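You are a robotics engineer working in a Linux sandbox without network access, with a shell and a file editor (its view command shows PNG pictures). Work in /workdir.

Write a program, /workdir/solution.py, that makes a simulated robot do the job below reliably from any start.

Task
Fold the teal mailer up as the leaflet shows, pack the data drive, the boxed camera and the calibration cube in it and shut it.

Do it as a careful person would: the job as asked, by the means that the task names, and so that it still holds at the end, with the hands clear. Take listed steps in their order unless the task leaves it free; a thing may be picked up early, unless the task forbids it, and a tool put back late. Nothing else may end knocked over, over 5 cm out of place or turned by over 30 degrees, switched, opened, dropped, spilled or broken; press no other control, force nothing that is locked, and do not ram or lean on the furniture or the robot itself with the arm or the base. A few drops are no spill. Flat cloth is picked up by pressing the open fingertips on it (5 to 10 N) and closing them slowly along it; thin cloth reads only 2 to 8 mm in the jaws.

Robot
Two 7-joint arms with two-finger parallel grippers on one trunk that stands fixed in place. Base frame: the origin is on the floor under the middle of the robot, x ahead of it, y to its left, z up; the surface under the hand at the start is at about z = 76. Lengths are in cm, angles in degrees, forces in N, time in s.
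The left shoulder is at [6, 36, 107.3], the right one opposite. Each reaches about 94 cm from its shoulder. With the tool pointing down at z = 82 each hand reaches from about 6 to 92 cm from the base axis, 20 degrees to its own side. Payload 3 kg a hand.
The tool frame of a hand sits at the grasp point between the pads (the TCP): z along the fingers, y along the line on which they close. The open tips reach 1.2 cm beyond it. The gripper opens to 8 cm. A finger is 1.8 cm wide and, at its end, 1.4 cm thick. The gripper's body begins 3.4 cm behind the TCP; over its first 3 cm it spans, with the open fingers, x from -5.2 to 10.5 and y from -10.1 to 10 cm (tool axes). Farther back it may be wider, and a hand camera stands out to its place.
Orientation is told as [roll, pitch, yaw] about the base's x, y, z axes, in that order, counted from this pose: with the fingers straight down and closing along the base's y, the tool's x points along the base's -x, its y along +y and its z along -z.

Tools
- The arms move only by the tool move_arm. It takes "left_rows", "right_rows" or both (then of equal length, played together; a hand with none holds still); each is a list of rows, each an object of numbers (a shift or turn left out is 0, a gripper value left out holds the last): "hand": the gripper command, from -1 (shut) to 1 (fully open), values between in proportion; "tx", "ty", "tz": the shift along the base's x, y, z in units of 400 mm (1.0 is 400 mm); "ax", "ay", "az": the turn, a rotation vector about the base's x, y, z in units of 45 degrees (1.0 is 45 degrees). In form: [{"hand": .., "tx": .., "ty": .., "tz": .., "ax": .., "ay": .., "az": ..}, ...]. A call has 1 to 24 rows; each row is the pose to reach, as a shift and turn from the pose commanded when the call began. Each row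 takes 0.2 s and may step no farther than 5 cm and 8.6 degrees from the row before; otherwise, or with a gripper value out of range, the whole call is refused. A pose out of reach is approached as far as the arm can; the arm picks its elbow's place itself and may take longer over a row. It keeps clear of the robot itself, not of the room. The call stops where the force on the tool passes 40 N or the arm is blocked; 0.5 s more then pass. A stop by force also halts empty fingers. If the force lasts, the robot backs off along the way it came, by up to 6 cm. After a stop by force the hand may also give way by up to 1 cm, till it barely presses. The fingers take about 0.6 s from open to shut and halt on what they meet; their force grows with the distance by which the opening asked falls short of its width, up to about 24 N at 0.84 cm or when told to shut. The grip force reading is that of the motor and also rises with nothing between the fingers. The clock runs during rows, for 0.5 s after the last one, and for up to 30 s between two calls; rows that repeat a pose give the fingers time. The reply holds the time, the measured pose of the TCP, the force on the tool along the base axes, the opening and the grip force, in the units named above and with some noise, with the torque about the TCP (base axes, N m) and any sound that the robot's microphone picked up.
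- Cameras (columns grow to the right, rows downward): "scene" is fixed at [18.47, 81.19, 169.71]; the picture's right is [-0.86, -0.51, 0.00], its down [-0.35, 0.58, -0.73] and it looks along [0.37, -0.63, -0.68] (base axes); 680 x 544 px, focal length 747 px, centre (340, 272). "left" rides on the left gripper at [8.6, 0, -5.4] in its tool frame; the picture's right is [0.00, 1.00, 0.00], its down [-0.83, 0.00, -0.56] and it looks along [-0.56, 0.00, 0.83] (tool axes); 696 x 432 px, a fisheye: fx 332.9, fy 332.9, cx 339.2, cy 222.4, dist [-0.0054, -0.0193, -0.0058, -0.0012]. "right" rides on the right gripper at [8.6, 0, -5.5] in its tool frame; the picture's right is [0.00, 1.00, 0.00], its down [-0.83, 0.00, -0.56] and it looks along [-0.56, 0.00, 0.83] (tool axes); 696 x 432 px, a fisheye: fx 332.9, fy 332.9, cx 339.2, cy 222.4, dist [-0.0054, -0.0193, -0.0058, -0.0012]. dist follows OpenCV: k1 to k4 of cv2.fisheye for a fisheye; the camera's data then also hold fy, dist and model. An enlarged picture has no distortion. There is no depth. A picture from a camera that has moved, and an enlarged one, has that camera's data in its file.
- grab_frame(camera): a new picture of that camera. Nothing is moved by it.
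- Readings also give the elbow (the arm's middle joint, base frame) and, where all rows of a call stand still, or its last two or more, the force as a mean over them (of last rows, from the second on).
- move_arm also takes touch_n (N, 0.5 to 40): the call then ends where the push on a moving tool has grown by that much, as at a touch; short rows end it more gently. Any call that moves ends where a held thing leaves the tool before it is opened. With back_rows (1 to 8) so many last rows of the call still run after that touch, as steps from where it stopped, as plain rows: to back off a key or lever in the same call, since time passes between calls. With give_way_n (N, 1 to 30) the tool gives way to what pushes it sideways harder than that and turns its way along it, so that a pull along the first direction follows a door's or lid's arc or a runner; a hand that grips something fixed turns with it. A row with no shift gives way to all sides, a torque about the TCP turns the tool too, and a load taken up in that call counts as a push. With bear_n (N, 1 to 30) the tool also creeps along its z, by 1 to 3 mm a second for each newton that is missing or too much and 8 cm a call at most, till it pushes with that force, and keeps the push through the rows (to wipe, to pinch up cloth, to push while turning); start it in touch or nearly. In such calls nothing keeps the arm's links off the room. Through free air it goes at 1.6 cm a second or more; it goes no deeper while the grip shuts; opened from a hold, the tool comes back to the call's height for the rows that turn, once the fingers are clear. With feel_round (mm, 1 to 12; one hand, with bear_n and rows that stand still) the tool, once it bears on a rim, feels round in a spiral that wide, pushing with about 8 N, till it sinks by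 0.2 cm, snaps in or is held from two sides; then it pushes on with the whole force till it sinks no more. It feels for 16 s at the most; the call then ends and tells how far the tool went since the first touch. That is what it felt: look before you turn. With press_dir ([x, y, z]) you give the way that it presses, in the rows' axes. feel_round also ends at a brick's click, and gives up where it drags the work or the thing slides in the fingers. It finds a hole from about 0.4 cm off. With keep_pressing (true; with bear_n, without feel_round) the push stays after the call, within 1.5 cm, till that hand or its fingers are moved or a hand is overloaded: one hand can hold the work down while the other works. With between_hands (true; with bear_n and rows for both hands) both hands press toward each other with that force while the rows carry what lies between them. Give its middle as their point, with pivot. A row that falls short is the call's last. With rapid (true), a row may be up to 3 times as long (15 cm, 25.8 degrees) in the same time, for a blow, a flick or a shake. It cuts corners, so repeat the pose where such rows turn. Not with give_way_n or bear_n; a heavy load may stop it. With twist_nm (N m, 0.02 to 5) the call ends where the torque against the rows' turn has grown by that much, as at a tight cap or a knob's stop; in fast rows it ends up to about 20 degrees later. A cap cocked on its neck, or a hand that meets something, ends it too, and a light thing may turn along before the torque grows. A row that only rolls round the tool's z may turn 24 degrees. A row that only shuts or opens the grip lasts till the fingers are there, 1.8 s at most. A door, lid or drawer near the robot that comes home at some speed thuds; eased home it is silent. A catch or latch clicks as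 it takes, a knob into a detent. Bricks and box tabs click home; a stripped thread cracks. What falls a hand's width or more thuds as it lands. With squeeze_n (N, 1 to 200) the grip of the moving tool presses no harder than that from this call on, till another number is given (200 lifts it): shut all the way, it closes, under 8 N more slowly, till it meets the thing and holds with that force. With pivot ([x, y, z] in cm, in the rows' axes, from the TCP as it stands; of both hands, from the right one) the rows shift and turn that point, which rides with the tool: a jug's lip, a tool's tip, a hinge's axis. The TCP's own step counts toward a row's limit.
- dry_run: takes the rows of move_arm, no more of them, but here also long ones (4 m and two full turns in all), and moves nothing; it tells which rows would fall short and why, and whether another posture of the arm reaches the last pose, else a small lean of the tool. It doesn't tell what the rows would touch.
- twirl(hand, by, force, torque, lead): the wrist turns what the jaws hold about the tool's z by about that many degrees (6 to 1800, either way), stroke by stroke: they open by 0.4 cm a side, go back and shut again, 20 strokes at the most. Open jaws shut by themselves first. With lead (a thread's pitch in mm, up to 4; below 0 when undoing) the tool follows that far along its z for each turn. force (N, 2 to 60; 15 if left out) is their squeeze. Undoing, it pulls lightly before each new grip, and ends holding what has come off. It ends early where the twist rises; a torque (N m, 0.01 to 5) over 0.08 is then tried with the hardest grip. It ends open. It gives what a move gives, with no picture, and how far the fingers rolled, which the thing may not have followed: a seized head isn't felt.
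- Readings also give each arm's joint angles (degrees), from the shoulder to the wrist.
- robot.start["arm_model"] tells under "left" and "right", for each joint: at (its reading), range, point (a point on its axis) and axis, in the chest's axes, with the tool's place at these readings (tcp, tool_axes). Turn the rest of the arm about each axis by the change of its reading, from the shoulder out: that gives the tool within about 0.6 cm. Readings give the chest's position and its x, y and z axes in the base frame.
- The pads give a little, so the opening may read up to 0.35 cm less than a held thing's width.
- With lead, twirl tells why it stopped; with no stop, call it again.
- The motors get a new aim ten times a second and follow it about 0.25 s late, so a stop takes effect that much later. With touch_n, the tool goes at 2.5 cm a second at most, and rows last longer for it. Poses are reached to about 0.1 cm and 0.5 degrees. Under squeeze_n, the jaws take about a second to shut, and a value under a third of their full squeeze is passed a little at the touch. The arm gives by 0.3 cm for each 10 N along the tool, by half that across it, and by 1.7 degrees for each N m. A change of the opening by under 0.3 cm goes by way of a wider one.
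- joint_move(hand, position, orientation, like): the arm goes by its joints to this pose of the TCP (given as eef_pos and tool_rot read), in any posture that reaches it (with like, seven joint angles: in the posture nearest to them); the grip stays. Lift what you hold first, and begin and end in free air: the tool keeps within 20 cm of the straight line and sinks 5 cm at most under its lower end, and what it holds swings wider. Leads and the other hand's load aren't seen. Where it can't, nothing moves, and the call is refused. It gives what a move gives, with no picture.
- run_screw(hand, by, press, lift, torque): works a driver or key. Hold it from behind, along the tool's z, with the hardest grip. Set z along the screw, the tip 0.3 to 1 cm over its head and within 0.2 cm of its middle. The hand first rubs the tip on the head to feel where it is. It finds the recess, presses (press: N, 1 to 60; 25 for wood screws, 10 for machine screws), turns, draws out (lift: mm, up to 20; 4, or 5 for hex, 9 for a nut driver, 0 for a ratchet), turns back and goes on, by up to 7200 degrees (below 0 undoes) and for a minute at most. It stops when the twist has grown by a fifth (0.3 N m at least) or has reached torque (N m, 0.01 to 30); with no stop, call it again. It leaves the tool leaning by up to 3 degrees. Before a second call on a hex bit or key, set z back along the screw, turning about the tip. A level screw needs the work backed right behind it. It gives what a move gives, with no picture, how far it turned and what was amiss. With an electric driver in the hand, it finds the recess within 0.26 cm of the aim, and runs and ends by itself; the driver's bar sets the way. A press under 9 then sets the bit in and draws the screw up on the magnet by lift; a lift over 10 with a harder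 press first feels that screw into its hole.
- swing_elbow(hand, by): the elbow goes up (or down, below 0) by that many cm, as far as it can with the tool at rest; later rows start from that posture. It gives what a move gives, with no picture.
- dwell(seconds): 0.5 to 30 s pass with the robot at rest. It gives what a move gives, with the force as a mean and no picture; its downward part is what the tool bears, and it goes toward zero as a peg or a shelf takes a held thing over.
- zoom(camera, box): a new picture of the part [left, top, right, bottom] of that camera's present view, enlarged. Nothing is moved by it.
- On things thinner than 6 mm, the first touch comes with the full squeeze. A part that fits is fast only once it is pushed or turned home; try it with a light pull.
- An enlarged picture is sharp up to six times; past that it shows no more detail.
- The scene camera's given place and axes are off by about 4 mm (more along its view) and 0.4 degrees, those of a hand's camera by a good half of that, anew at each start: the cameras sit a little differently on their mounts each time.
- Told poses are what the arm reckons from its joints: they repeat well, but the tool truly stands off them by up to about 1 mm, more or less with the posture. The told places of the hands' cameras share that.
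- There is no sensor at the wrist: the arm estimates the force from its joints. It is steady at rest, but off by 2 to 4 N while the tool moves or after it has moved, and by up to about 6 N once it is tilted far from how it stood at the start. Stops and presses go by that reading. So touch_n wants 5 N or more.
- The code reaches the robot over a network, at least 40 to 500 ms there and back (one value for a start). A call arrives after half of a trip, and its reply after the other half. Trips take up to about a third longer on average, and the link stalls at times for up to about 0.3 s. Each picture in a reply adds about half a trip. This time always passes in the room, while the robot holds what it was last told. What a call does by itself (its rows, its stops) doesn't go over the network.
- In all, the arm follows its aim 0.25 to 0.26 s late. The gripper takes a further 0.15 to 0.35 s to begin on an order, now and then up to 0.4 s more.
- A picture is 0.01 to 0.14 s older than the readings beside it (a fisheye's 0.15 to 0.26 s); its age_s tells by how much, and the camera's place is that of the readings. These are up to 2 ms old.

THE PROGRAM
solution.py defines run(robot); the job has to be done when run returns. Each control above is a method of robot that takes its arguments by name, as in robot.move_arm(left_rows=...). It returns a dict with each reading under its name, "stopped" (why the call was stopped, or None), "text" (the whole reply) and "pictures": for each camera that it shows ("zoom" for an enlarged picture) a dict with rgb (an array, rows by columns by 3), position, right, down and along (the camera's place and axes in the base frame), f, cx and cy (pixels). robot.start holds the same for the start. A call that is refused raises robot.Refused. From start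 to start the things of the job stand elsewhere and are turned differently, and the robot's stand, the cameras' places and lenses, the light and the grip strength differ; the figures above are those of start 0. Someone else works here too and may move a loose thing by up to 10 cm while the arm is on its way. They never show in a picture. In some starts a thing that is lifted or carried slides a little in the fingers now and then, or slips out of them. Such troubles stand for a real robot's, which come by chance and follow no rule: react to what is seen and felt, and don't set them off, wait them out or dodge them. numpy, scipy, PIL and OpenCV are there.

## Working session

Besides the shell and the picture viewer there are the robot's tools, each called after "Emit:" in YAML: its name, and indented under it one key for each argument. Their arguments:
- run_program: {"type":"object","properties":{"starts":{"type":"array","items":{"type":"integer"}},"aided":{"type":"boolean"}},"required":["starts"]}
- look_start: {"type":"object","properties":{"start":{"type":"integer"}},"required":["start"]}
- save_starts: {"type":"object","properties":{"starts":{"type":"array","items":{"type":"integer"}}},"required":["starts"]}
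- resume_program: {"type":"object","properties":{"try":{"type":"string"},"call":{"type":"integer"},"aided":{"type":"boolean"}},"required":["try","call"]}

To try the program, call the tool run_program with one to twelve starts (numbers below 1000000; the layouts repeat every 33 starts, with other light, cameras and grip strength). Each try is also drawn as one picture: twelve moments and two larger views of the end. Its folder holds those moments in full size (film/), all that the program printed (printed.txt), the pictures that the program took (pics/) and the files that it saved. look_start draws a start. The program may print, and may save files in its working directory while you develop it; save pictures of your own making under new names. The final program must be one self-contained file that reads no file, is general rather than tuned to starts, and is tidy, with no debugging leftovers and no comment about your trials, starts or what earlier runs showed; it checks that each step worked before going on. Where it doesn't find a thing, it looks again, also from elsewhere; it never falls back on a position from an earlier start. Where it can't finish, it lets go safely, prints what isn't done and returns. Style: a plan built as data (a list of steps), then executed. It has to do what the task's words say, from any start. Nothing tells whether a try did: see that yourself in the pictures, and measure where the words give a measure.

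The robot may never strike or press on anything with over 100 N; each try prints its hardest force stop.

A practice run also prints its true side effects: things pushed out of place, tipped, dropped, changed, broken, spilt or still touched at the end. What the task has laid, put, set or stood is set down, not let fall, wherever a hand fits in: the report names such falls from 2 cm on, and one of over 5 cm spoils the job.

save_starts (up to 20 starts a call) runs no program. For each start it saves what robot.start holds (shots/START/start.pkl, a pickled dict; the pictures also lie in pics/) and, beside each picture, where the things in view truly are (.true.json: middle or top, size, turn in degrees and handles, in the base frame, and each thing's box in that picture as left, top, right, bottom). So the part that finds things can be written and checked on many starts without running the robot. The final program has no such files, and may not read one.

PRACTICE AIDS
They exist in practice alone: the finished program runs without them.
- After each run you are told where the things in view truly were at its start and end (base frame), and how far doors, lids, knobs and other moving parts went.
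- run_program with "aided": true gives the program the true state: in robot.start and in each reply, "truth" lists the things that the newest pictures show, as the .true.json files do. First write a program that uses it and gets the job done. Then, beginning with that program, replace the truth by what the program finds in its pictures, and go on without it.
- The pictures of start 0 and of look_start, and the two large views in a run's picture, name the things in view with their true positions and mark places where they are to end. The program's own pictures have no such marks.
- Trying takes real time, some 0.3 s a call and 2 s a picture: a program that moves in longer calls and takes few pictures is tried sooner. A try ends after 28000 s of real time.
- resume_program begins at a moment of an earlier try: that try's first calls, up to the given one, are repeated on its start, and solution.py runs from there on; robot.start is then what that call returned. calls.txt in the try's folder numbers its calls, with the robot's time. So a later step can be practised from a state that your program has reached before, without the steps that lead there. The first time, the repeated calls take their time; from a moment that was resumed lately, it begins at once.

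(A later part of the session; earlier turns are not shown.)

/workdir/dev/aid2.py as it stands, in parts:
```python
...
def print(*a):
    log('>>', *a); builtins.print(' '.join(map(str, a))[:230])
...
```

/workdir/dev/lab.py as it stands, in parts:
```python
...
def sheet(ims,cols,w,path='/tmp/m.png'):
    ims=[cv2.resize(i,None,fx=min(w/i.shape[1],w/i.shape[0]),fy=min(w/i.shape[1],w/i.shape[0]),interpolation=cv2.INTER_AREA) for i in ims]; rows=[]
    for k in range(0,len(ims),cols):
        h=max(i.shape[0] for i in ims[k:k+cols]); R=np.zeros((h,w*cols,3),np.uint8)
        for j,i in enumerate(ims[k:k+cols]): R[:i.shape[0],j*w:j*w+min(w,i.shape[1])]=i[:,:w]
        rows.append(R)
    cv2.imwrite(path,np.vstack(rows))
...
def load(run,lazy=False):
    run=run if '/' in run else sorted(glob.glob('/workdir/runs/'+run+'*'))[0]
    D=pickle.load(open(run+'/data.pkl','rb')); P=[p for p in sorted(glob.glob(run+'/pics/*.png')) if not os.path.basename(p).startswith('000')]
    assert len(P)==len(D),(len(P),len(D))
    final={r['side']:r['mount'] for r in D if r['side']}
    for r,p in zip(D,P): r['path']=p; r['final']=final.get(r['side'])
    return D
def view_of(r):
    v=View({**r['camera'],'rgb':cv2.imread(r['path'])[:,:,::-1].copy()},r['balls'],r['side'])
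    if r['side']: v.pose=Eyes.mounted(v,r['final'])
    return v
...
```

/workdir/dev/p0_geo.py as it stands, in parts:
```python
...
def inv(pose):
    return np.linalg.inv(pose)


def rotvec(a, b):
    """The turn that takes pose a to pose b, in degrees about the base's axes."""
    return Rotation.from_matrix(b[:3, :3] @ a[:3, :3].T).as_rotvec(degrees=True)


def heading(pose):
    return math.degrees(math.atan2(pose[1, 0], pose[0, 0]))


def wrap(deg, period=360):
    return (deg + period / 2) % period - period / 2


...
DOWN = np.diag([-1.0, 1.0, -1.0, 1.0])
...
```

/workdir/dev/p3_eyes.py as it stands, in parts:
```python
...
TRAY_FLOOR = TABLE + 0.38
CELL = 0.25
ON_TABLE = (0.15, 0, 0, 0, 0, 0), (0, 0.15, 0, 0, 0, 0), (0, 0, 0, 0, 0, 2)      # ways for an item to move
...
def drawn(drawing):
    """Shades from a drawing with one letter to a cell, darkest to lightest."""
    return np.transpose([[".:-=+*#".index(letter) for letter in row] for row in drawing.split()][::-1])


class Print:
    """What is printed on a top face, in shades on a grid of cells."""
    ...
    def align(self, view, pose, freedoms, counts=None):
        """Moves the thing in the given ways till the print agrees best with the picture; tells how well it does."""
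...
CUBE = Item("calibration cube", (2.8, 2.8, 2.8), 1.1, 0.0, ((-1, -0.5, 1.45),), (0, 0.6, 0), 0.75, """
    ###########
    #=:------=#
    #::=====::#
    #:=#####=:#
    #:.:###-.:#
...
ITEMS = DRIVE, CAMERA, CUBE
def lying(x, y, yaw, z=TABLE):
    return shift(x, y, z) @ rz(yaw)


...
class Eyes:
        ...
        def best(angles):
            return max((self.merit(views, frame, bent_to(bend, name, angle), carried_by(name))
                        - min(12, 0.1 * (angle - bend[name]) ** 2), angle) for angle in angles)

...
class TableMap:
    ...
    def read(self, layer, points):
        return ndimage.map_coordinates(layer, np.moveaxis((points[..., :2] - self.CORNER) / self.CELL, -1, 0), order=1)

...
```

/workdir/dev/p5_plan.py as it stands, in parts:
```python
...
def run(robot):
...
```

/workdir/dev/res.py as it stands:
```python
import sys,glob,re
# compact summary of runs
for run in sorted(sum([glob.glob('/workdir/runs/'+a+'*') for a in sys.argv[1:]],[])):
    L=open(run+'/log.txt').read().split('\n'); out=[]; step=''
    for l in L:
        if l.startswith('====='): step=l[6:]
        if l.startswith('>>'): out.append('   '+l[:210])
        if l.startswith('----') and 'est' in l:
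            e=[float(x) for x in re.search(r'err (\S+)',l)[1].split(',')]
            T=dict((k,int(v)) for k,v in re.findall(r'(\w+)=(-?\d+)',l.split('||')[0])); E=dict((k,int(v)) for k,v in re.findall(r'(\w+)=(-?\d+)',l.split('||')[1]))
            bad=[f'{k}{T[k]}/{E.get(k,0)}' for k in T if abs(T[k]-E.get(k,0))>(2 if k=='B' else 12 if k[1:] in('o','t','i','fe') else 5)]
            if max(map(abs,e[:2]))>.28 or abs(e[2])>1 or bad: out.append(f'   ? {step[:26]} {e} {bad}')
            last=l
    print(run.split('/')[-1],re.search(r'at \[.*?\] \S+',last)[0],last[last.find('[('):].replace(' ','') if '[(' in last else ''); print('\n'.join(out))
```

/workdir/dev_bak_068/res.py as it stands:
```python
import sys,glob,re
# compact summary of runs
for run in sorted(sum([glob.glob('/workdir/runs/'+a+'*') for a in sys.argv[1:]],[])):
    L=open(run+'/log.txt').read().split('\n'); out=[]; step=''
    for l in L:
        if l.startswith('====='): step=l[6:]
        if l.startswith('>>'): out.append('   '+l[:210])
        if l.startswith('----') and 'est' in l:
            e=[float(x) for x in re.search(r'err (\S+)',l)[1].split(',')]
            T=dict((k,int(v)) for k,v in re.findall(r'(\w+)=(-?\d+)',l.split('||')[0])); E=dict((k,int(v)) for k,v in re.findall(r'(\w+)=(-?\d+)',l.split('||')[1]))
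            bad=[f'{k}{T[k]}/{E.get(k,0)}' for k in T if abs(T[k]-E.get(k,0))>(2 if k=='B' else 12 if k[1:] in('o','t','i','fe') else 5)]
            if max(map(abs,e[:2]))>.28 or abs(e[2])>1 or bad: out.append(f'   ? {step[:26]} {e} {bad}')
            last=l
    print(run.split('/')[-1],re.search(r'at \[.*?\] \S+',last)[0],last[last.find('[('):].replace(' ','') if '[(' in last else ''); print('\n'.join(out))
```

Emit:
run_program:
  starts: [21,22,27,12,54,55]
  aided: true

```text
start 21: the program ran to its end; ended at 888 s after 389 calls; force stops 0; side effects: none; picture: runs/073_start21/film.png
truly, at the start (base frame, cm): teal mailer middle [64.0, 31.9, 76.1], turned -56.0 degrees; data drive middle [62.9, -11.3, 77.3], turned -166.0 degrees; teal mailer inside top [64.3, 32.2, 76.3], turned -56.0 degrees; boxed camera middle [65.2, -18.4, 77.7], turned -159.0 degrees; calibration cube middle [60.7, -4.6, 77.8], turned -150.0 degrees; teal mailer front wall middle [56.9, 27.2, 76.1], turned to 0.0 degrees (shut 90.0, open 0.0); teal mailer left front ear middle [50.6, 36.7, 76.1], turned to -0.0 degrees (shut 90.0, open 0.0); post tray middle [62.9, -11.3, 76.6], turned -162.0 degrees; teal mailer right front ear middle [63.5, 17.7, 76.1], turned to -0.0 degrees (shut 90.0, open 0.0); teal mailer left outer wall middle [57.1, 42.1, 76.1], turned to -0.0 degrees (shut 90.0, open 0.0); teal mailer left wall top middle [55.3, 44.8, 76.1], turned to 0.0 degrees (shut 90.0, open 0.0); teal mailer right outer wall middle [70.9, 21.8, 76.1], turned to -0.0 degrees (shut 90.0, open 0.0); teal mailer left inner wall middle [53.5, 47.4, 76.1], turned to 0.0 degrees (shut 90.0, open 0.0); teal mailer back wall middle [71.1, 36.7, 76.1], turned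 to -0.0 degrees (shut 90.0, open 0.0); teal mailer right wall top middle [72.7, 19.1, 76.1], turned to 0.0 degrees (shut 90.0, open 0.0); teal mailer left back ear middle [64.5, 46.2, 76.1], turned to 0.0 degrees (shut 90.0, open 0.0)
truly, at the end (base frame, cm): teal mailer left wall top middle [56.3, 33.1, 82.0], turned to 83.1 degrees (shut 90.0, open 0.0); teal mailer right wall top middle [56.5, 15.1, 82.0], turned to 83.7 degrees (shut 90.0, open 0.0); teal mailer lid middle [56.5, 24.1, 81.7], turned to 91.1 degrees (shut 90.0, open 0.0); teal mailer left lid wing middle [56.4, 32.2, 79.6], turned to 91.7 degrees (shut 90.0, open 0.0); teal mailer right lid wing middle [56.6, 16.0, 79.6], turned to 91.8 degrees (shut 90.0, open 0.0); teal mailer left inner wall middle [56.3, 32.7, 79.2], turned to 96.1 degrees (shut 90.0, open 0.0); teal mailer left outer wall middle [56.3, 33.4, 79.1], turned to 89.6 degrees (shut 90.0, open 0.0); teal mailer right inner wall middle [56.5, 15.5, 79.2], turned to 95.6 degrees (shut 90.0, open 0.0); teal mailer right outer wall middle [56.5, 14.7, 79.1], turned to 89.5 degrees (shut 90.0, open 0.0); teal mailer back wall middle [62.0, 24.2, 79.1], turned to 91.3 degrees (shut 90.0, open 0.0); teal mailer tuck flap middle [51.0, 24.0, 78.9], turned to 88.4 degrees (shut 90.0, open 0.0); teal mailer front wall middle [50.7, 24.0, 79.0], turned to 88.1 degrees (shut 90.0, open 0.0); post tray middle [62.9, -11.3, 76.6], turned -162.0 degrees
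truly, parts that move: teal mailer front wall turns from 90 (shut) to 0 (open) degrees: 0 at the start, 0 to 145.6 on the way, 88.1 at the end; teal mailer left front ear turns from 90 (shut) to 0 (open) degrees: -0 at the start, -20.7 to 160.8 on the way, 89.5 at the end; teal mailer right front ear turns from 90 (shut) to 0 (open) degrees: -0 at the start, -20.7 to 158.5 on the way, 89.6 at the end; teal mailer left outer wall turns from 90 (shut) to 0 (open) degrees: -0 at the start, -0.3 to 90.6 on the way, 89.6 at the end; teal mailer left wall top turns from 90 (shut) to 0 (open) degrees: 0 at the start, -0.4 to 83.1 on the way, 83.1 at the end; teal mailer right outer wall turns from 90 (shut) to 0 (open) degrees: -0 at the start, -0 to 90.4 on the way, 89.5 at the end; teal mailer left inner wall turns from 90 (shut) to 0 (open) degrees: 0 at the start, 0 to 109.4 on the way, 96.1 at the end; teal mailer back wall turns from 90 (shut) to 0 (open) degrees: -0 at the start, -0 to 147.9 on the way, 91.3 at the end
The mailer is folded, packed and shut.

start 22: the program ran to its end; ended at 849 s after 365 calls; force stops 0; side effects: none; picture: runs/073_start22/film.png
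truly, at the start (base frame, cm): teal mailer middle [45.3, 26.3, 76.1], turned -105.0 degrees; data drive middle [58.6, -3.6, 77.3], turned -89.0 degrees; teal mailer inside top [45.7, 26.2, 76.3], turned -105.0 degrees; boxed camera middle [66.1, -3.0, 77.7], turned -82.0 degrees; calibration cube middle [51.6, -4.2, 77.8], turned -73.0 degrees; teal mailer left outer wall middle [48.6, 38.1, 76.1], turned to -0.0 degrees (shut 90.0, open 0.0); teal mailer front wall middle [37.1, 28.5, 76.1], turned to 0.0 degrees (shut 90.0, open 0.0); teal mailer left front ear middle [40.3, 39.6, 76.1], turned to -0.0 degrees (shut 90.0, open 0.0); teal mailer left wall top middle [49.5, 41.2, 76.1], turned to 0.0 degrees (shut 90.0, open 0.0); teal mailer left back ear middle [56.5, 35.1, 76.1], turned to 0.0 degrees (shut 90.0, open 0.0); teal mailer back wall middle [53.6, 24.0, 76.1], turned to -0.0 degrees (shut 90.0, open 0.0); teal mailer left inner wall middle [50.3, 44.3, 76.1], turned to 0.0 degrees (shut 90.0, open 0.0); toy eggplant middle [72.2, -19.7, 77.6], turned -81.0 degrees; post tray middle [58.6, -3.6, 76.6], turned -85.0 degrees; teal mailer right outer wall middle [42.1, 14.5, 76.1], turned to -0.0 degrees (shut 90.0, open 0.0); teal mailer right front ear middle [34.2, 17.4, 76.1], turned to -0.0 degrees (shut 90.0, open 0.0)
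truly, at the end (base frame, cm): teal mailer left wall top middle [53.0, 35.2, 82.0], turned to 83.5 degrees (shut 90.0, open 0.0); teal mailer right wall top middle [52.7, 17.1, 82.0], turned to 82.2 degrees (shut 90.0, open 0.0); teal mailer lid middle [52.9, 26.1, 81.7], turned to 90.8 degrees (shut 90.0, open 0.0); teal mailer left lid wing middle [53.0, 34.3, 79.6], turned to 91.3 degrees (shut 90.0, open 0.0); teal mailer right lid wing middle [52.7, 18.0, 79.6], turned to 91.2 degrees (shut 90.0, open 0.0); teal mailer right inner wall middle [52.7, 17.5, 79.2], turned to 97.1 degrees (shut 90.0, open 0.0); teal mailer left inner wall middle [53.0, 34.8, 79.2], turned to 95.8 degrees (shut 90.0, open 0.0); teal mailer left outer wall middle [53.0, 35.5, 79.1], turned to 89.5 degrees (shut 90.0, open 0.0); teal mailer right outer wall middle [52.7, 16.8, 79.1], turned to 89.6 degrees (shut 90.0, open 0.0); teal mailer back wall middle [58.4, 26.1, 79.1], turned to 91.3 degrees (shut 90.0, open 0.0); teal mailer tuck flap middle [47.4, 26.2, 79.0], turned to 88.7 degrees (shut 90.0, open 0.0); teal mailer front wall middle [47.1, 26.2, 79.0], turned to 87.8 degrees (shut 90.0, open 0.0); post tray middle [58.6, -3.6, 76.6], turned -85.0 degrees
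truly, parts that move: teal mailer left outer wall turns from 90 (shut) to 0 (open) degrees: -0 at the start, -0 to 90.6 on the way, 89.5 at the end; teal mailer front wall turns from 90 (shut) to 0 (open) degrees: 0 at the start, -0.1 to 143.9 on the way, 87.8 at the end; teal mailer left front ear turns from 90 (shut) to 0 (open) degrees: -0 at the start, -16.5 to 161.8 on the way, 89.5 at the end; teal mailer left wall top turns from 90 (shut) to 0 (open) degrees: 0 at the start, -0.4 to 83.5 on the way, 83.5 at the end; teal mailer left back ear turns from 90 (shut) to 0 (open) degrees: 0 at the start, -13.3 to 158.2 on the way, 89.5 at the end; teal mailer back wall turns from 90 (shut) to 0 (open) degrees: -0 at the start, -0 to 148.1 on the way, 91.3 at the end; teal mailer left inner wall turns from 90 (shut) to 0 (open) degrees: 0 at the start, 0 to 109.7 on the way, 95.8 at the end; teal mailer right outer wall turns from 90 (shut) to 0 (open) degrees: -0 at the start, -0.1 to 90.5 on the way, 89.6 at the end
The mailer is folded, packed and shut.

start 27: the program ran to its end; ended at 702 s after 321 calls; force stops 0; side effects: none; picture: runs/073_start27/film.png
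truly, at the start (base frame, cm): teal mailer middle [52.3, 6.0, 76.1], turned -109.0 degrees; data drive middle [52.9, -28.5, 77.3], turned 118.0 degrees; teal mailer inside top [52.7, 5.9, 76.3], turned -109.0 degrees; boxed camera middle [46.5, -32.5, 77.7], turned 125.0 degrees; calibration cube middle [58.8, -24.7, 77.8], turned 134.0 degrees; teal mailer front wall middle [44.3, 8.9, 76.1], turned to 0.0 degrees (shut 90.0, open 0.0); post tray middle [52.9, -28.5, 76.6], turned 122.0 degrees; teal mailer right front ear middle [40.6, -2.0, 76.1], turned to -0.0 degrees (shut 90.0, open 0.0); teal mailer right outer wall middle [48.2, -5.5, 76.1], turned to -0.0 degrees (shut 90.0, open 0.0); teal mailer back wall middle [60.4, 3.2, 76.1], turned to -0.0 degrees (shut 90.0, open 0.0); teal mailer left front ear middle [48.2, 19.7, 76.1], turned to -0.0 degrees (shut 90.0, open 0.0); teal mailer left outer wall middle [56.4, 17.6, 76.1], turned to -0.0 degrees (shut 90.0, open 0.0); teal mailer right wall top middle [47.2, -8.6, 76.1], turned to 0.0 degrees (shut 90.0, open 0.0); teal mailer right back ear middle [56.4, -7.6, 76.1], turned to 0.0 degrees (shut 90.0, open 0.0); teal mailer right inner wall middle [46.1, -11.6, 76.1], turned to 0.0 degrees (shut 90.0, open 0.0); teal mailer left wall top middle [57.5, 20.6, 76.1], turned to 0.0 degrees (shut 90.0, open 0.0)
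truly, at the end (base frame, cm): teal mailer middle [51.5, 9.0, 76.1], turned -91.0 degrees; data drive middle [52.0, 6.0, 77.2], turned 179.0 degrees; teal mailer inside top [51.9, 9.0, 76.3], turned -91.0 degrees; boxed camera middle [50.9, -19.2, 78.2], turned 173.0 degrees; calibration cube middle [58.8, -24.7, 77.8], turned 134.0 degrees; teal mailer tuck flap middle [58.5, 8.9, 95.4], turned to 0.8 degrees (shut 90.0, open 0.0); teal mailer left lid wing middle [58.1, 19.2, 87.5], turned to 0.6 degrees (shut 90.0, open 0.0); teal mailer right lid wing middle [57.8, -1.4, 87.5], turned to 0.0 degrees (shut 90.0, open 0.0); teal mailer lid middle [58.0, 8.9, 87.4], turned to 0.4 degrees (shut 90.0, open 0.0); teal mailer right wall top middle [51.4, -0.1, 82.0], turned to 79.6 degrees (shut 90.0, open 0.0); teal mailer left wall top middle [51.6, 18.0, 82.0], turned to 85.6 degrees (shut 90.0, open 0.0); teal mailer left back ear middle [55.0, 17.9, 79.1], turned to 89.5 degrees (shut 90.0, open 0.0); teal mailer right back ear middle [54.8, -0.1, 79.1], turned to 89.5 degrees (shut 90.0, open 0.0); teal mailer right inner wall middle [51.4, 0.3, 79.2], turned to 99.6 degrees (shut 90.0, open 0.0); teal mailer left inner wall middle [51.6, 17.6, 79.2], turned to 93.6 degrees (shut 90.0, open 0.0); teal mailer right outer wall middle [51.4, -0.4, 79.1], turned to 89.6 degrees (shut 90.0, open 0.0)
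truly, parts that move: teal mailer front wall turns from 90 (shut) to 0 (open) degrees: 0 at the start, 0 to 146 on the way, 88.5 at the end; teal mailer right front ear turns from 90 (shut) to 0 (open) degrees: -0 at the start, -21.9 to 160.4 on the way, 89.5 at the end; teal mailer right outer wall turns from 90 (shut) to 0 (open) degrees: -0 at the start, -0.4 to 90.5 on the way, 89.6 at the end; teal mailer back wall turns from 90 (shut) to 0 (open) degrees: -0 at the start, -0 to 147.9 on the way, 85.6 at the end; teal mailer left front ear turns from 90 (shut) to 0 (open) degrees: -0 at the start, -21.9 to 160.9 on the way, 89.5 at the end; teal mailer left outer wall turns from 90 (shut) to 0 (open) degrees: -0 at the start, -0 to 90.6 on the way, 89.5 at the end; teal mailer right wall top turns from 90 (shut) to 0 (open) degrees: 0 at the start, -0.4 to 81.3 on the way, 79.6 at the end; teal mailer right back ear turns from 90 (shut) to 0 (open) degrees: 0 at the start, -27.8 to 153.4 on the way, 89.5 at the end
pack the boxed camera: stopped in row 11 (right hand): the held thing left the tool; the commanded pose is now the measured one
pack the boxed camera: the boxed camera is no longer where it was
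pack the boxed camera: the boxed camera is no longer where it was
pack the boxed camera: the boxed camera is no longer where it was
pack the boxed camera: the boxed camera is no longer where it was
pack the boxed camera: the boxed camera is no longer where it was
Not done: pack the boxed camera; pack the calibration cube; fold the left wing in; fold the right wing in; bend the tuck; shut the lid with the tuck inside

start 12: the program ran to its end; ended at 786 s after 402 calls; force stops 0; side effects: none; picture: runs/073_start12/film.png
truly, at the start (base frame, cm): teal mailer middle [66.5, 30.2, 76.1], turned -86.0 degrees; data drive middle [76.9, -2.7, 77.3], turned 85.0 degrees; teal mailer inside top [66.9, 30.2, 76.3], turned -86.0 degrees; boxed camera middle [69.4, -2.7, 77.7], turned 92.0 degrees; calibration cube middle [83.9, -2.8, 77.8], turned 101.0 degrees; teal mailer left front ear middle [57.3, 41.0, 76.1], turned to -0.0 degrees (shut 90.0, open 0.0); teal mailer front wall middle [58.0, 29.6, 76.1], turned to 0.0 degrees (shut 90.0, open 0.0); teal mailer left outer wall middle [65.6, 42.4, 76.1], turned to -0.0 degrees (shut 90.0, open 0.0); teal mailer left wall top middle [65.4, 45.6, 76.1], turned to 0.0 degrees (shut 90.0, open 0.0); teal mailer left inner wall middle [65.2, 48.8, 76.1], turned to 0.0 degrees (shut 90.0, open 0.0); post tray middle [76.9, -2.7, 76.6], turned 89.0 degrees; toy eggplant middle [87.2, -19.7, 77.6], turned -81.0 degrees; teal mailer left back ear middle [74.1, 42.3, 76.1], turned to 0.0 degrees (shut 90.0, open 0.0); teal mailer back wall middle [75.1, 30.8, 76.1], turned to -0.0 degrees (shut 90.0, open 0.0); teal mailer right front ear middle [59.0, 18.1, 76.1], turned to -0.0 degrees (shut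 90.0, open 0.0); teal mailer right outer wall middle [67.4, 18.0, 76.1], turned to -0.0 degrees (shut 90.0, open 0.0)
truly, at the end (base frame, cm): teal mailer left wall top middle [55.5, 32.7, 82.0], turned to 84.1 degrees (shut 90.0, open 0.0); teal mailer right wall top middle [55.3, 14.6, 82.0], turned to 88.7 degrees (shut 90.0, open 0.0); teal mailer lid middle [55.4, 23.7, 81.7], turned to 91.2 degrees (shut 90.0, open 0.0); teal mailer left lid wing middle [55.5, 31.8, 79.6], turned to 91.3 degrees (shut 90.0, open 0.0); teal mailer right lid wing middle [55.3, 15.5, 79.6], turned to 91.8 degrees (shut 90.0, open 0.0); teal mailer left inner wall middle [55.5, 32.3, 79.2], turned to 95.1 degrees (shut 90.0, open 0.0); teal mailer left outer wall middle [55.5, 33.0, 79.1], turned to 89.5 degrees (shut 90.0, open 0.0); teal mailer right outer wall middle [55.3, 14.3, 79.1], turned to 89.5 degrees (shut 90.0, open 0.0); teal mailer right inner wall middle [55.3, 15.0, 79.1], turned to 90.6 degrees (shut 90.0, open 0.0); teal mailer back wall middle [61.0, 23.6, 79.1], turned to 91.2 degrees (shut 90.0, open 0.0); teal mailer tuck flap middle [50.0, 23.7, 78.9], turned to 88.3 degrees (shut 90.0, open 0.0); teal mailer front wall middle [49.6, 23.7, 79.0], turned to 87.6 degrees (shut 90.0, open 0.0); post tray middle [76.9, -2.7, 76.6], turned 89.0 degrees
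truly, parts that move: teal mailer left front ear turns from 90 (shut) to 0 (open) degrees: -0 at the start, -10.7 to 160.5 on the way, 89.5 at the end; teal mailer front wall turns from 90 (shut) to 0 (open) degrees: 0 at the start, 0 to 141.5 on the way, 87.6 at the end; teal mailer left outer wall turns from 90 (shut) to 0 (open) degrees: -0 at the start, -0.2 to 90.6 on the way, 89.5 at the end; teal mailer left wall top turns from 90 (shut) to 0 (open) degrees: 0 at the start, -0.4 to 84.6 on the way, 84.1 at the end; teal mailer left inner wall turns from 90 (shut) to 0 (open) degrees: 0 at the start, 0 to 109.5 on the way, 95.1 at the end; teal mailer left back ear turns from 90 (shut) to 0 (open) degrees: 0 at the start, -13.2 to 157.8 on the way, 89.5 at the end; teal mailer back wall turns from 90 (shut) to 0 (open) degrees: -0 at the start, -0 to 148.1 on the way, 91.2 at the end; teal mailer right front ear turns from 90 (shut) to 0 (open) degrees: -0 at the start, -10.7 to 160.2 on the way, 89.6 at the end
The mailer is folded, packed and shut.

start 54: the program ran to its end; ended at 773 s after 407 calls; force stops 0; side effects: none; picture: runs/073_start54/film.png
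truly, at the start (base frame, cm): teal mailer middle [64.0, 31.9, 76.1], turned -56.0 degrees; data drive middle [62.9, -11.2, 77.3], turned -166.0 degrees; teal mailer inside top [64.3, 32.2, 76.3], turned -56.0 degrees; boxed camera middle [65.2, -18.4, 77.7], turned -159.0 degrees; calibration cube middle [60.7, -4.6, 77.8], turned -150.0 degrees; teal mailer left outer wall middle [57.1, 42.1, 76.1], turned to -0.0 degrees (shut 90.0, open 0.0); post tray middle [62.9, -11.2, 76.6], turned -162.0 degrees; teal mailer left front ear middle [50.6, 36.7, 76.1], turned to -0.0 degrees (shut 90.0, open 0.0); teal mailer left wall top middle [55.3, 44.8, 76.1], turned to 0.0 degrees (shut 90.0, open 0.0); teal mailer left inner wall middle [53.5, 47.4, 76.1], turned to 0.0 degrees (shut 90.0, open 0.0); teal mailer front wall middle [56.9, 27.2, 76.1], turned to 0.0 degrees (shut 90.0, open 0.0); teal mailer left back ear middle [64.5, 46.2, 76.1], turned to 0.0 degrees (shut 90.0, open 0.0); teal mailer back wall middle [71.1, 36.8, 76.1], turned to -0.0 degrees (shut 90.0, open 0.0); teal mailer left lid wing middle [72.3, 50.1, 76.1], turned to 0.0 degrees (shut 90.0, open 0.0); teal mailer right outer wall middle [70.9, 21.8, 76.1], turned to -0.0 degrees (shut 90.0, open 0.0); teal mailer right front ear middle [63.5, 17.7, 76.1], turned to -0.0 degrees (shut 90.0, open 0.0)
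truly, at the end (base frame, cm): teal mailer left wall top middle [54.8, 29.9, 82.0], turned to 84.5 degrees (shut 90.0, open 0.0); teal mailer right wall top middle [55.1, 11.9, 82.0], turned to 87.9 degrees (shut 90.0, open 0.0); teal mailer lid middle [54.9, 20.9, 81.7], turned to 91.1 degrees (shut 90.0, open 0.0); teal mailer left lid wing middle [54.8, 29.1, 79.6], turned to 90.2 degrees (shut 90.0, open 0.0); teal mailer right lid wing middle [55.1, 12.7, 79.6], turned to 90.9 degrees (shut 90.0, open 0.0); teal mailer left inner wall middle [54.8, 29.5, 79.2], turned to 94.8 degrees (shut 90.0, open 0.0); teal mailer left outer wall middle [54.8, 30.3, 79.1], turned to 89.5 degrees (shut 90.0, open 0.0); teal mailer right inner wall middle [55.1, 12.3, 79.1], turned to 91.3 degrees (shut 90.0, open 0.0); teal mailer right outer wall middle [55.1, 11.5, 79.1], turned to 89.5 degrees (shut 90.0, open 0.0); teal mailer back wall middle [60.5, 21.0, 79.1], turned to 91.3 degrees (shut 90.0, open 0.0); teal mailer tuck flap middle [49.5, 20.8, 78.9], turned to 88.4 degrees (shut 90.0, open 0.0); teal mailer front wall middle [49.2, 20.8, 79.0], turned to 88.0 degrees (shut 90.0, open 0.0); post tray middle [62.9, -11.2, 76.6], turned -162.0 degrees
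truly, parts that move: teal mailer left outer wall turns from 90 (shut) to 0 (open) degrees: -0 at the start, -0.2 to 90.6 on the way, 89.5 at the end; teal mailer left front ear turns from 90 (shut) to 0 (open) degrees: -0 at the start, -13.4 to 159.9 on the way, 89.5 at the end; teal mailer left wall top turns from 90 (shut) to 0 (open) degrees: 0 at the start, -0.3 to 84.5 on the way, 84.5 at the end; teal mailer left inner wall turns from 90 (shut) to 0 (open) degrees: 0 at the start, 0 to 109.3 on the way, 94.8 at the end; teal mailer front wall turns from 90 (shut) to 0 (open) degrees: 0 at the start, 0 to 142.8 on the way, 88 at the end; teal mailer left back ear turns from 90 (shut) to 0 (open) degrees: 0 at the start, -13.2 to 158.3 on the way, 89.5 at the end; teal mailer back wall turns from 90 (shut) to 0 (open) degrees: -0 at the start, -0 to 148.1 on the way, 91.3 at the end; teal mailer left lid wing turns from 90 (shut) to 0 (open) degrees: 0 at the start, -0.1 to 157.8 on the way, 90.2 at the end
The mailer is folded, packed and shut.

start 55: the program ran to its end; ended at 880 s after 379 calls; force stops 0; side effects: none; picture: runs/073_start55/film.png
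truly, at the start (base frame, cm): teal mailer middle [45.3, 26.3, 76.1], turned -105.0 degrees; data drive middle [58.6, -3.6, 77.3], turned -89.0 degrees; teal mailer inside top [45.7, 26.2, 76.3], turned -105.0 degrees; boxed camera middle [66.1, -3.0, 77.7], turned -82.0 degrees; calibration cube middle [51.6, -4.2, 77.8], turned -73.0 degrees; teal mailer left outer wall middle [48.6, 38.1, 76.1], turned to -0.0 degrees (shut 90.0, open 0.0); teal mailer left back ear middle [56.5, 35.1, 76.1], turned to 0.0 degrees (shut 90.0, open 0.0); teal mailer back wall middle [53.6, 24.0, 76.1], turned to -0.0 degrees (shut 90.0, open 0.0); teal mailer left wall top middle [49.5, 41.2, 76.1], turned to 0.0 degrees (shut 90.0, open 0.0); teal mailer left front ear middle [40.3, 39.6, 76.1], turned to -0.0 degrees (shut 90.0, open 0.0); teal mailer front wall middle [37.1, 28.5, 76.1], turned to 0.0 degrees (shut 90.0, open 0.0); teal mailer left inner wall middle [50.3, 44.3, 76.1], turned to 0.0 degrees (shut 90.0, open 0.0); teal mailer left lid wing middle [64.5, 31.7, 76.1], turned to 0.0 degrees (shut 90.0, open 0.0); teal mailer lid middle [61.7, 21.8, 76.1], turned to -0.0 degrees (shut 90.0, open 0.0); teal mailer right outer wall middle [42.1, 14.5, 76.1], turned to -0.0 degrees (shut 90.0, open 0.0); teal mailer right back ear middle [50.4, 13.0, 76.1], turned to 0.0 degrees (shut 90.0, open 0.0)
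truly, at the end (base frame, cm): teal mailer right wall top middle [52.9, 14.1, 82.0], turned to 84.8 degrees (shut 90.0, open 0.0); teal mailer left wall top middle [52.7, 32.1, 82.0], turned to 85.6 degrees (shut 90.0, open 0.0); teal mailer lid middle [52.8, 23.1, 81.7], turned to 91.1 degrees (shut 90.0, open 0.0); teal mailer right lid wing middle [52.9, 14.9, 79.6], turned to 90.8 degrees (shut 90.0, open 0.0); teal mailer left lid wing middle [52.8, 31.2, 79.6], turned to 92.5 degrees (shut 90.0, open 0.0); teal mailer right inner wall middle [52.9, 14.5, 79.2], turned to 94.4 degrees (shut 90.0, open 0.0); teal mailer right outer wall middle [52.9, 13.8, 79.1], turned to 89.5 degrees (shut 90.0, open 0.0); teal mailer left inner wall middle [52.7, 31.8, 79.2], turned to 93.7 degrees (shut 90.0, open 0.0); teal mailer left outer wall middle [52.7, 32.5, 79.1], turned to 89.5 degrees (shut 90.0, open 0.0); teal mailer back wall middle [58.4, 23.2, 79.1], turned to 91.3 degrees (shut 90.0, open 0.0); teal mailer front wall middle [47.1, 23.1, 79.0], turned to 89.0 degrees (shut 90.0, open 0.0); post tray middle [58.6, -3.6, 76.6], turned -85.0 degrees
truly, parts that move: teal mailer left outer wall turns from 90 (shut) to 0 (open) degrees: -0 at the start, -0 to 90.6 on the way, 89.5 at the end; teal mailer left back ear turns from 90 (shut) to 0 (open) degrees: 0 at the start, -13.7 to 160.6 on the way, 89.5 at the end; teal mailer back wall turns from 90 (shut) to 0 (open) degrees: -0 at the start, -0 to 148.3 on the way, 91.3 at the end; teal mailer left wall top turns from 90 (shut) to 0 (open) degrees: 0 at the start, -0.5 to 87 on the way, 85.6 at the end; teal mailer left front ear turns from 90 (shut) to 0 (open) degrees: -0 at the start, -16.1 to 160.7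 on the way, 89.5 at the end; teal mailer front wall turns from 90 (shut) to 0 (open) degrees: 0 at the start, 0 to 143.7 on the way, 89 at the end; teal mailer left inner wall turns from 90 (shut) to 0 (open) degrees: 0 at the start, 0 to 111.8 on the way, 93.7 at the end; teal mailer left lid wing turns from 90 (shut) to 0 (open) degrees: 0 at the start, 0 to 160.4 on the way, 92.5 at the end
The mailer is folded, packed and shut.
```

```bash
cd /workdir/dev; python res.py 073; grep -n -A60 "===== pack the boxed" ../runs/073_start27/log.txt | cut -c1-230 | sed 's/| F=.*| d/| d/' | head -50; python - <<'E'
exec(open('/workdir/dev/lab.py').read())
D=[r for r in load('073_start27') if 'boxed' in r['step'] and r['side']==-1]
sheet([cv2.imread(r['path']) for r in D[:6]],3,520); print([(r['n'],r['by']) for r in D[:6]])
E
```

```text
073_start12 at [55.4  23.65] -0.6 [('cube',[-1.1,-0.6,0.3],90)]
   >> The mailer is folded, packed and shut.
073_start21 at [56.4 24.1] 0.6 [('cube',[-1.2,-0.5,0.3],179)]
   >> The mailer is folded, packed and shut.
073_start22 at [52.85 26.15] -0.9 [('cube',[-1.2,-0.5,0.3],-90)]
   ? shut the lid with the tuck [-0.08, -0.04, 0.2] ['Lid91/85']
   >> The mailer is folded, packed and shut.
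073_start27 at [51.5  9. ] -1.0 [('mera',[-0.1,-28.2,0.9],174),('cube',[7.9,-33.6,0.4],135)]
   >> pack the boxed camera: stopped in row 11 (right hand): the held thing left the tool; the commanded pose is now the measured one
   >> pack the boxed camera: the boxed camera is no longer where it was
   >> pack the boxed camera: the boxed camera is no longer where it was
   >> pack the boxed camera: the boxed camera is no longer where it was
   >> pack the boxed camera: the boxed camera is no longer where it was
   >> pack the boxed camera: the boxed camera is no longer where it was
   >> Not done: pack the boxed camera; pack the calibration cube; fold the left wing in; fold the right wing in; bend the tuck; shut the lid with the tuck inside
073_start54 at [54.95 20.9 ] 0.9 [('cube',[-1.3,-0.6,0.3],-180)]
   >> The mailer is folded, packed and shut.
073_start55 at [52.8 23.1] 0.6 [('cube',[-1.3,-0.6,0.3],-91)]
   >> The mailer is folded, packed and shut.
221:===== pack the boxed camera
222-   find boxed camera 8 0.66 False
223-   find boxed camera 8 0.61 False
224-#225 522s pack L[-2 27.1 23.3] F[-1 -0 1] g7.97 q6:69 | d-0.08,0.10,-0.1
225-#226 525s find R[-10.4 -41.5 30.5] F[-0 -0 1] g7.94 q6:70 | d-0.08,0.10,-0.1
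226-   find boxed camera 24 0.94 [-0.1  -0.07 -0.02] 0.6
227-   find calibration cube 18 0.92 [-0.1  -0.01 -0.02] 0.5
228-#228 528s pick R[-4.9 -40.8 25.7] F[-1 0 1] g7.94 q6:64 | d-0.08,0.10,-0.1
229-#229 532s pick joint R[-4.9 -40.8 25.8] F[0 0 1] g7.94 q6:66 | d-0.08,0.10,-0.1
230-#230 534s pick R[-5 -40.8 11.8] F[1 -0 0] g7.94 q6:42 | F?88 B?86 Lfe=90 Lbe=90 Lo=90 Lt=86 Li=94 Rfe?90 Rbe?90 Ro?90 Rt?80 Ri?100 | d-0.04,0.15,-0.4
231-   find boxed camera 11 0.79 [-0.07 -0.   -0.02] 0.1
232-#232 537s pick R[-5 -40.8  5.9] F[1 -0 0] g5.15 q6:34 | F?88 B?86 Lfe=90 Lbe=90 Lo=90 Lt=86 Li=94 Rfe?90 Rbe?90 Ro=90 Rt?80 Ri?100 | d-0.04,0.10,0.0
233-#233 539s pick R[-5 -40.8  2.8] F[0 0 1] g5.15 q6:32 | F?88 B?86 Lfe=90 Lbe=90 Lo=90 Lt=86 Li=94 Rfe=90 Rbe?90 Ro?90 Rt?80 Ri?100 | d-0.04,0.15,-0.4 inhand[-0.71 0.02 1.1 ] t0
234-#234 541s pick R[-5 -40.8  2.8] F[1 1 1] g3.55 q6:32 | F?88 B?86 Lfe=90 Lbe=90 Lo=90 Lt=86 Li=94 Rfe?90 Rbe?90 Ro=90 Rt?80 Ri?100 | d-0.04,0.10,0.0 inhand[-0.71 0.02 1.11] t0
235-   gripped True 0.91 [-0.12  0.02  0.  ]
236-#236 542s pack R[-5.1 -40.8  6.4] F[2 -0 -1] g3.55 q6:34 | F?88 B?86 Lfe=90 Lbe=90 Lo=90 Lt=86 Li=94 Rfe=90 Rbe?90 Ro?90 Rt?80 Ri?100 | d-0.04,0.15,-0.4 inhand[-0.72 0  1.14] t0
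237-#237 546s pack R[-3.5 -20  6.5] F[0 -0 1] g0.00 q6:48 | d-0.09,0.09,0.2 STOP stopped in row 11 (right hand): the held thing left the tool; the comman
238->> pack the boxed camera: stopped in row 11 (right hand): the held thing left the tool; the commanded pose is now the measured one
239-#238 548s let_go L[-2 27.2 23.3] F[-1 1 1] g7.97 q6:69 | d-0.09,0.09,0.2
240-#239 549s let_go L[-2 28.4 30.1] F[1 2 -1] g7.97 q6:78 | d-0.09,0.09,0.2
241-#240 550s let_go L[-2 28.4 30.1] F[1 2 -0] g7.97 q6:78 | d-0.09,0.09,0.2
242-#241 551s let_go R[-3.5 -20.1  6.5] F[2 1 -0] g1.50 q6:48 | d-0.09,0.09,0.2
243-#242 553s let_go R[-3.5 -20  13.5] F[0 1 0] g1.50 q6:54 | d-0.09,0.09,0.2
244-#243 555s let_go R[-3.5 -20  30 ] F[-0 1 0] g1.50 q6:73 | F?88 B?86 Lfe?90 Lbe?90 Lo=90 Lt=86 Li?94 Rfe=90 Rbe=90 Ro=90 Rt=80 Ri=100 | d-0.04,0.10,0.0
245-#244 558s look L[2.9 11.5 37.9] F[0 1 -1] g7.97 q6:78 R[ 3 -11.4 37.8] F[1 0 0] g8.00 q6:86 | F?88 B?86 Lfe?90 Lbe=90 Lo=90 Lt=86 Li=94 Rfe?90 Rbe=90 Ro?90 Rt=80 Ri=100 | d-0.04,0.15,-0.4
246-   find boxed camera 8 0.66 False
247-   find boxed camera 8 0.6 False
248-#247 563s pack L[-2.1 27.2 23.2] F[-0 2 1] g7.97 q6:68 | d-0.04,-0.12,-0.1
249-#248 566s find R[-9.4 -20.2 30.6] F[1 1 1] g8.00 q6:74 | F?88 B?86 Lfe=90 Lbe=90 Lo=90 Lt=86 Li=94 Rfe=90 Rbe?90 Ro?90 Rt=80 Ri?100 | d-0.00,-0.07,-0.3
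250-   find boxed camera 24 0.82 [-0.44 -0.15 -0.52] -1.3
251-   find calibration cube 18 0.92 [ 0.02  0.05 -0.02] 0.7
252-#250 569s pick R[-0.5 -28  25.8] F[1 1 0] g8.00 q6:69 | F?88 B?86 Lfe=90 Lbe=90 Lo=90 Lt=86 Li=94 Rfe?90 Rbe?90 Ro=90 Rt=80 Ri?100 | d-0.00,-0.12,0.1
253-#251 571s pick R[-0.6 -28  11.8] F[1 2 1] g8.00 q6:53 | F?88 B?86 Lfe=90 Lbe?90 Lo=90 Lt=86 Li?94 Rfe=90 Rbe=90 Ro=90 Rt=80 Ri=100 | d-0.00,-0.12,0.1
254-   find boxed camera 11 0.74 False
255->> pack the boxed camera: the boxed camera is no longer where it was
256-#253 573s let_go L[-2.1 27.2 23.2] F[-0 1 0] g7.97 q6:68 | F?88 B?86 Lfe=90 Lbe?90 Lo=90 Lt=86 Li?94 Rfe=90 Rbe=90 Ro=90 Rt=80 Ri=100 | d-0.00,-0.12,0.1
257-#254 574s let_go L[-2.1 28.4 30.1] F[0 1 -1] g7.97 q6:77 | d-0.04,-0.13,0.3
258-#255 576s let_go L[-2 28.4 30.1] F[0 1 -1] g7.97 q6:77 | d-0.04,-0.13,0.3
259-#256 576s let_go R[-0.6 -28  11.8] F[2 2 0] g8.00 q6:53 | d-0.04,-0.13,0.3
260-#257 578s let_go R[-0.6 -28  18.8] F[0 -1 -0] g8.00 q6:60 | F?88 B?86 Lfe?90 Lbe?90 Lo?90 Lt=86 Li?94 Rfe=90 Rbe=90 Ro=90 Rt=80 Ri=100 | d-0.00,-0.07,-0.3
261-#258 579s let_go R[-0.6 -28  30.1] F[1 0 -1] g8.00 q6:74 | F?88 B?86 Lfe?90 Lbe?90 Lo=90 Lt=86 Li?94 Rfe=90 Rbe=90 Ro=90 Rt=80 Ri=100 | d-0.00,-0.12,0.1
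262-#259 583s look L[3 11.6 37.8] F[-0 1 -1] g7.97 q6:77 R[ 3 -11.5 37.9] F[1 0 -0] g8.00 q6:86 | F?88 B?86 Lfe?90 Lbe=90 Lo=90 Lt=86 Li=94 Rfe?90 Rbe=90 Ro?90 Rt=80 Ri=100 | d-0.00,-0.07,-0.3
263-   find boxed camera 8 0.64 False
264-   find boxed camera 8 0.59 False
265-#262 588s pack L[-2 27.2 23.2] F[-1 1 -1] g7.97 q6:67 | d-0.04,-0.17,-0.0
266-#263 591s find R[-5.7 -28.2 30.6] F[1 1 0] g8.00 q6:77 | F?88 B?86 Lfe=90 Lbe=90 Lo=90 Lt=86 Li=94 Rfe?90 Rbe?90 Ro?90 Rt=80 Ri?100 | d0.00,-0.12,-0.3
267-   find boxed camera 24 0.87 [-0.22 -0.29 -0.52] 0.3
268-   find calibration cube 18 0.94 [-0.02  0.   -0.02] -0.9
269-#265 594s pick R[-0.7 -28  25.8] F[0 -0 0] g8.00 q6:69 | F?88 B?86 Lfe=90 Lbe=90 Lo=90 Lt=86 Li=94 Rfe?90 Rbe?90 Ro=90 Rt=80 Ri?100 | d0.00,-0.17,0.1
270-#266 596s pick R[-0.8 -27.9 11.8] F[1 0 1] g8.00 q6:52 | F?88 B?86 Lfe=90 Lbe?90 Lo=90 Lt=86 Li?94 Rfe=90 Rbe=90 Ro=90 Rt=80 Ri=100 | d0.00,-0.17,0.1
[(227, ['pack', 'find']), (231, ['pack', 'pick']), (235, ['pack', 'pick']), (246, ['carry_out', 'look']), (249, ['pack', 'find']), (252, ['pack', 'pick'])]
```

View /tmp/m.png

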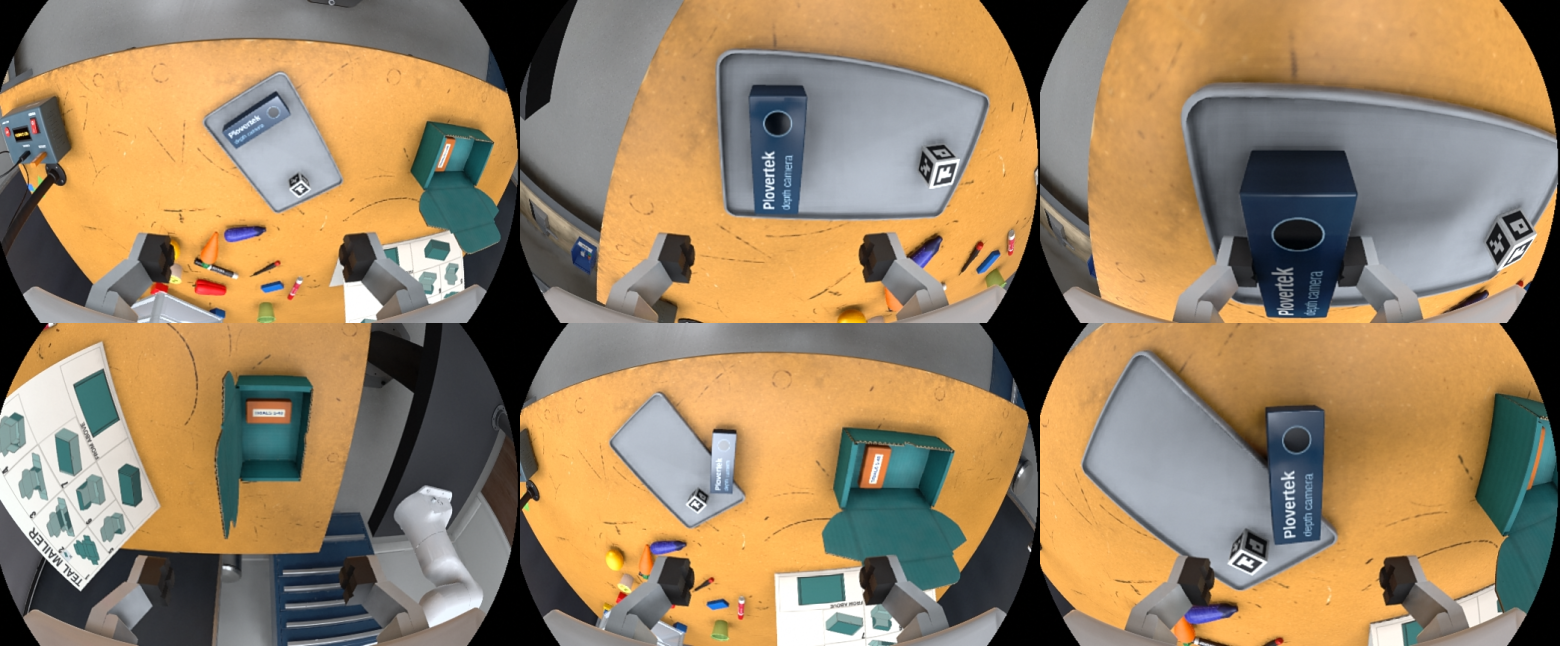

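```bash
cd /workdir/dev; export OMP_NUM_THREADS=1; cat > /tmp/hv.py <<'E'
exec(open('/workdir/dev/lab.py').read())
from multiprocessing import Pool
FREE=ON_TABLE+((0,0,0.15,0,0,0),(0,0,0,2,0,0),(0,0,0,0,2,0))
def one(run):
    out=[]
    try: D=load(run)
    except Exception as e: return out
    for i,r in enumerate(D):
        if r['by'][-1]!='pick' or D[i-1]['by'][-1]!='find': continue
        it=[it for it in ITEMS if it.name in r['step']][0]; t=r['things'][it.name]; v=view_of(r)
        face=Print(drawn(it.drawing),CELL,it.size[2]); best=[]
        for spin in range(0,360,90 if it is CUBE else 180):
            best.append(face.align(v,lying(*t['centre'][:2],t['yaw']+spin,TRAY_FLOOR),ON_TABLE))
        l,p=max(best,key=lambda x:x[0]); t0=time.time(); l2,p2=face.align(v,p,FREE); d=inv(p)@p2
        out.append((it.name[-4:],run[-11:],round(l,2),round(l2,2),round(d[2,3],2),rotvec(np.eye(4),d)[:2].round().tolist(),t.get('tilt'),round(t['centre'][2]-it.size[2]/2-TRAY_FLOOR,2),round(time.time()-t0,2),round(wrap(heading(p)-heading(r['tools'][-1]@inv(DOWN))))))
    return out
runs=sorted(glob.glob('/workdir/runs/06[5-7]_*')+glob.glob('/workdir/runs/073_*'))
with Pool(2) as p: R=sorted(sum(p.map(one,runs),[]))
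for k in ('mera','rive','cube'):
    X=[r for r in R if r[0]==k]; print(k,len(X),'flat',np.percentile([r[2] for r in X],[0,10,50,100]),'gain',np.percentile([r[3]-r[2] for r in X if not r[6]],[0,50,90,100]))
for r in R:
    if r[0]=='mera' or r[6]: print(*r)
E
python /tmp/hv.py
```

```text
mera 37 flat [0.73 0.75 0.92 0.97] gain [0.   0.   0.01 0.01]
rive 33 flat [0.95 0.99 0.99 1.  ] gain [0.   0.   0.   0.01]
cube 33 flat [0.97 0.98 0.98 0.99] gain [0.   0.   0.01 0.01]
mera /065_start0 0.94 0.94 -0.03 [-1.0, 0.0] 0 0.02 0.23 0
mera /065_start3 0.94 0.94 -0.04 [-1.0, 0.0] 0 0.02 0.19 0
mera 065_start11 0.94 0.94 -0.01 [-0.0, 0.0] 0 0.02 0.23 0
mera 065_start13 0.96 0.96 0.03 [-0.0, -0.0] 0 0.02 0.17 -1
mera 065_start14 0.9 0.9 0.01 [0.0, 0.0] 0 0.02 0.18 -180
mera 065_start16 0.91 0.91 0.01 [-0.0, -0.0] 0 0.02 0.21 0
mera 065_start17 0.87 0.87 0.02 [0.0, 0.0] 0 0.02 0.18 179
mera 065_start18 0.92 0.92 -0.03 [-1.0, -0.0] 0 0.02 0.25 0
mera 065_start19 0.95 0.95 0.02 [-0.0, -0.0] 0 0.02 0.22 0
mera 066_start34 0.97 0.97 0.03 [-0.0, -0.0] 0 0.02 0.19 0
mera 066_start36 0.92 0.93 -0.02 [-1.0, 0.0] 0 0.02 0.21 0
mera 066_start39 0.89 0.89 0.0 [-0.0, -0.0] 0 0.02 0.21 -180
mera 066_start39 0.9 0.9 -0.01 [-0.0, -0.0] 0 0.02 0.19 -180
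mera 066_start42 0.94 0.95 0.01 [-0.0, -0.0] 0 0.02 0.22 0
mera 066_start48 0.95 0.95 0.03 [-0.0, -1.0] 0 0.02 0.21 -1
mera 066_start49 0.91 0.91 -0.01 [-0.0, -0.0] 0 0.02 0.23 0
mera 066_start52 0.95 0.95 0.01 [-0.0, -0.0] 0 0.02 0.21 0
mera 067_start34 0.95 0.96 -0.17 [-0.0, 1.0] 0 -0.38 0.24 0
mera 067_start34 0.97 0.97 0.02 [-0.0, -0.0] 0 0.02 0.2 0
mera 067_start39 0.89 0.89 -0.01 [0.0, -0.0] 0 0.02 0.2 180
mera 067_start42 0.96 0.96 0.04 [-0.0, -0.0] 0 0.02 0.2 0
mera 067_start45 0.91 0.91 0.04 [-0.0, -1.0] 0 0.02 0.21 0
mera 067_start48 0.94 0.95 0.04 [-0.0, -1.0] 0 0.02 0.19 -1
mera 067_start49 0.92 0.92 0.0 [-1.0, -0.0] 0 0.02 0.21 0
mera 067_start69 0.96 0.96 0.02 [-0.0, 0.0] 0 0.02 0.2 0
mera 067_start78 0.92 0.92 0.07 [-0.0, -1.0] 0 0.02 0.23 -1
mera 073_start12 0.92 0.92 0.04 [-0.0, 0.0] 0 0.02 0.2 0
mera 073_start21 0.94 0.94 0.02 [0.0, 0.0] 0 0.02 0.16 -180
mera 073_start22 0.93 0.93 -0.02 [1.0, 0.0] 0 0.02 0.2 -180
mera 073_start27 0.73 0.74 0.03 [2.0, 1.0] 12 0.52 0.2 180
mera 073_start27 0.74 0.75 0.02 [2.0, 0.0] 12 0.52 0.19 179
mera 073_start27 0.74 0.75 0.08 [1.0, 1.0] 12 0.52 0.25 -179
mera 073_start27 0.75 0.75 0.03 [2.0, 1.0] 12 0.52 0.18 179
mera 073_start27 0.75 0.75 0.07 [2.0, 0.0] 12 0.52 0.21 180
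mera 073_start27 0.79 0.79 0.01 [1.0, -0.0] 0 0.02 0.19 179
mera 073_start54 0.89 0.9 0.02 [0.0, 1.0] 0 0.02 0.21 180
mera 073_start55 0.91 0.91 0.01 [1.0, 1.0] 0 0.02 0.19 180
rive 066_start34 0.95 0.99 -0.01 [0.0, -5.0] 8 0.62 0.24 178
```

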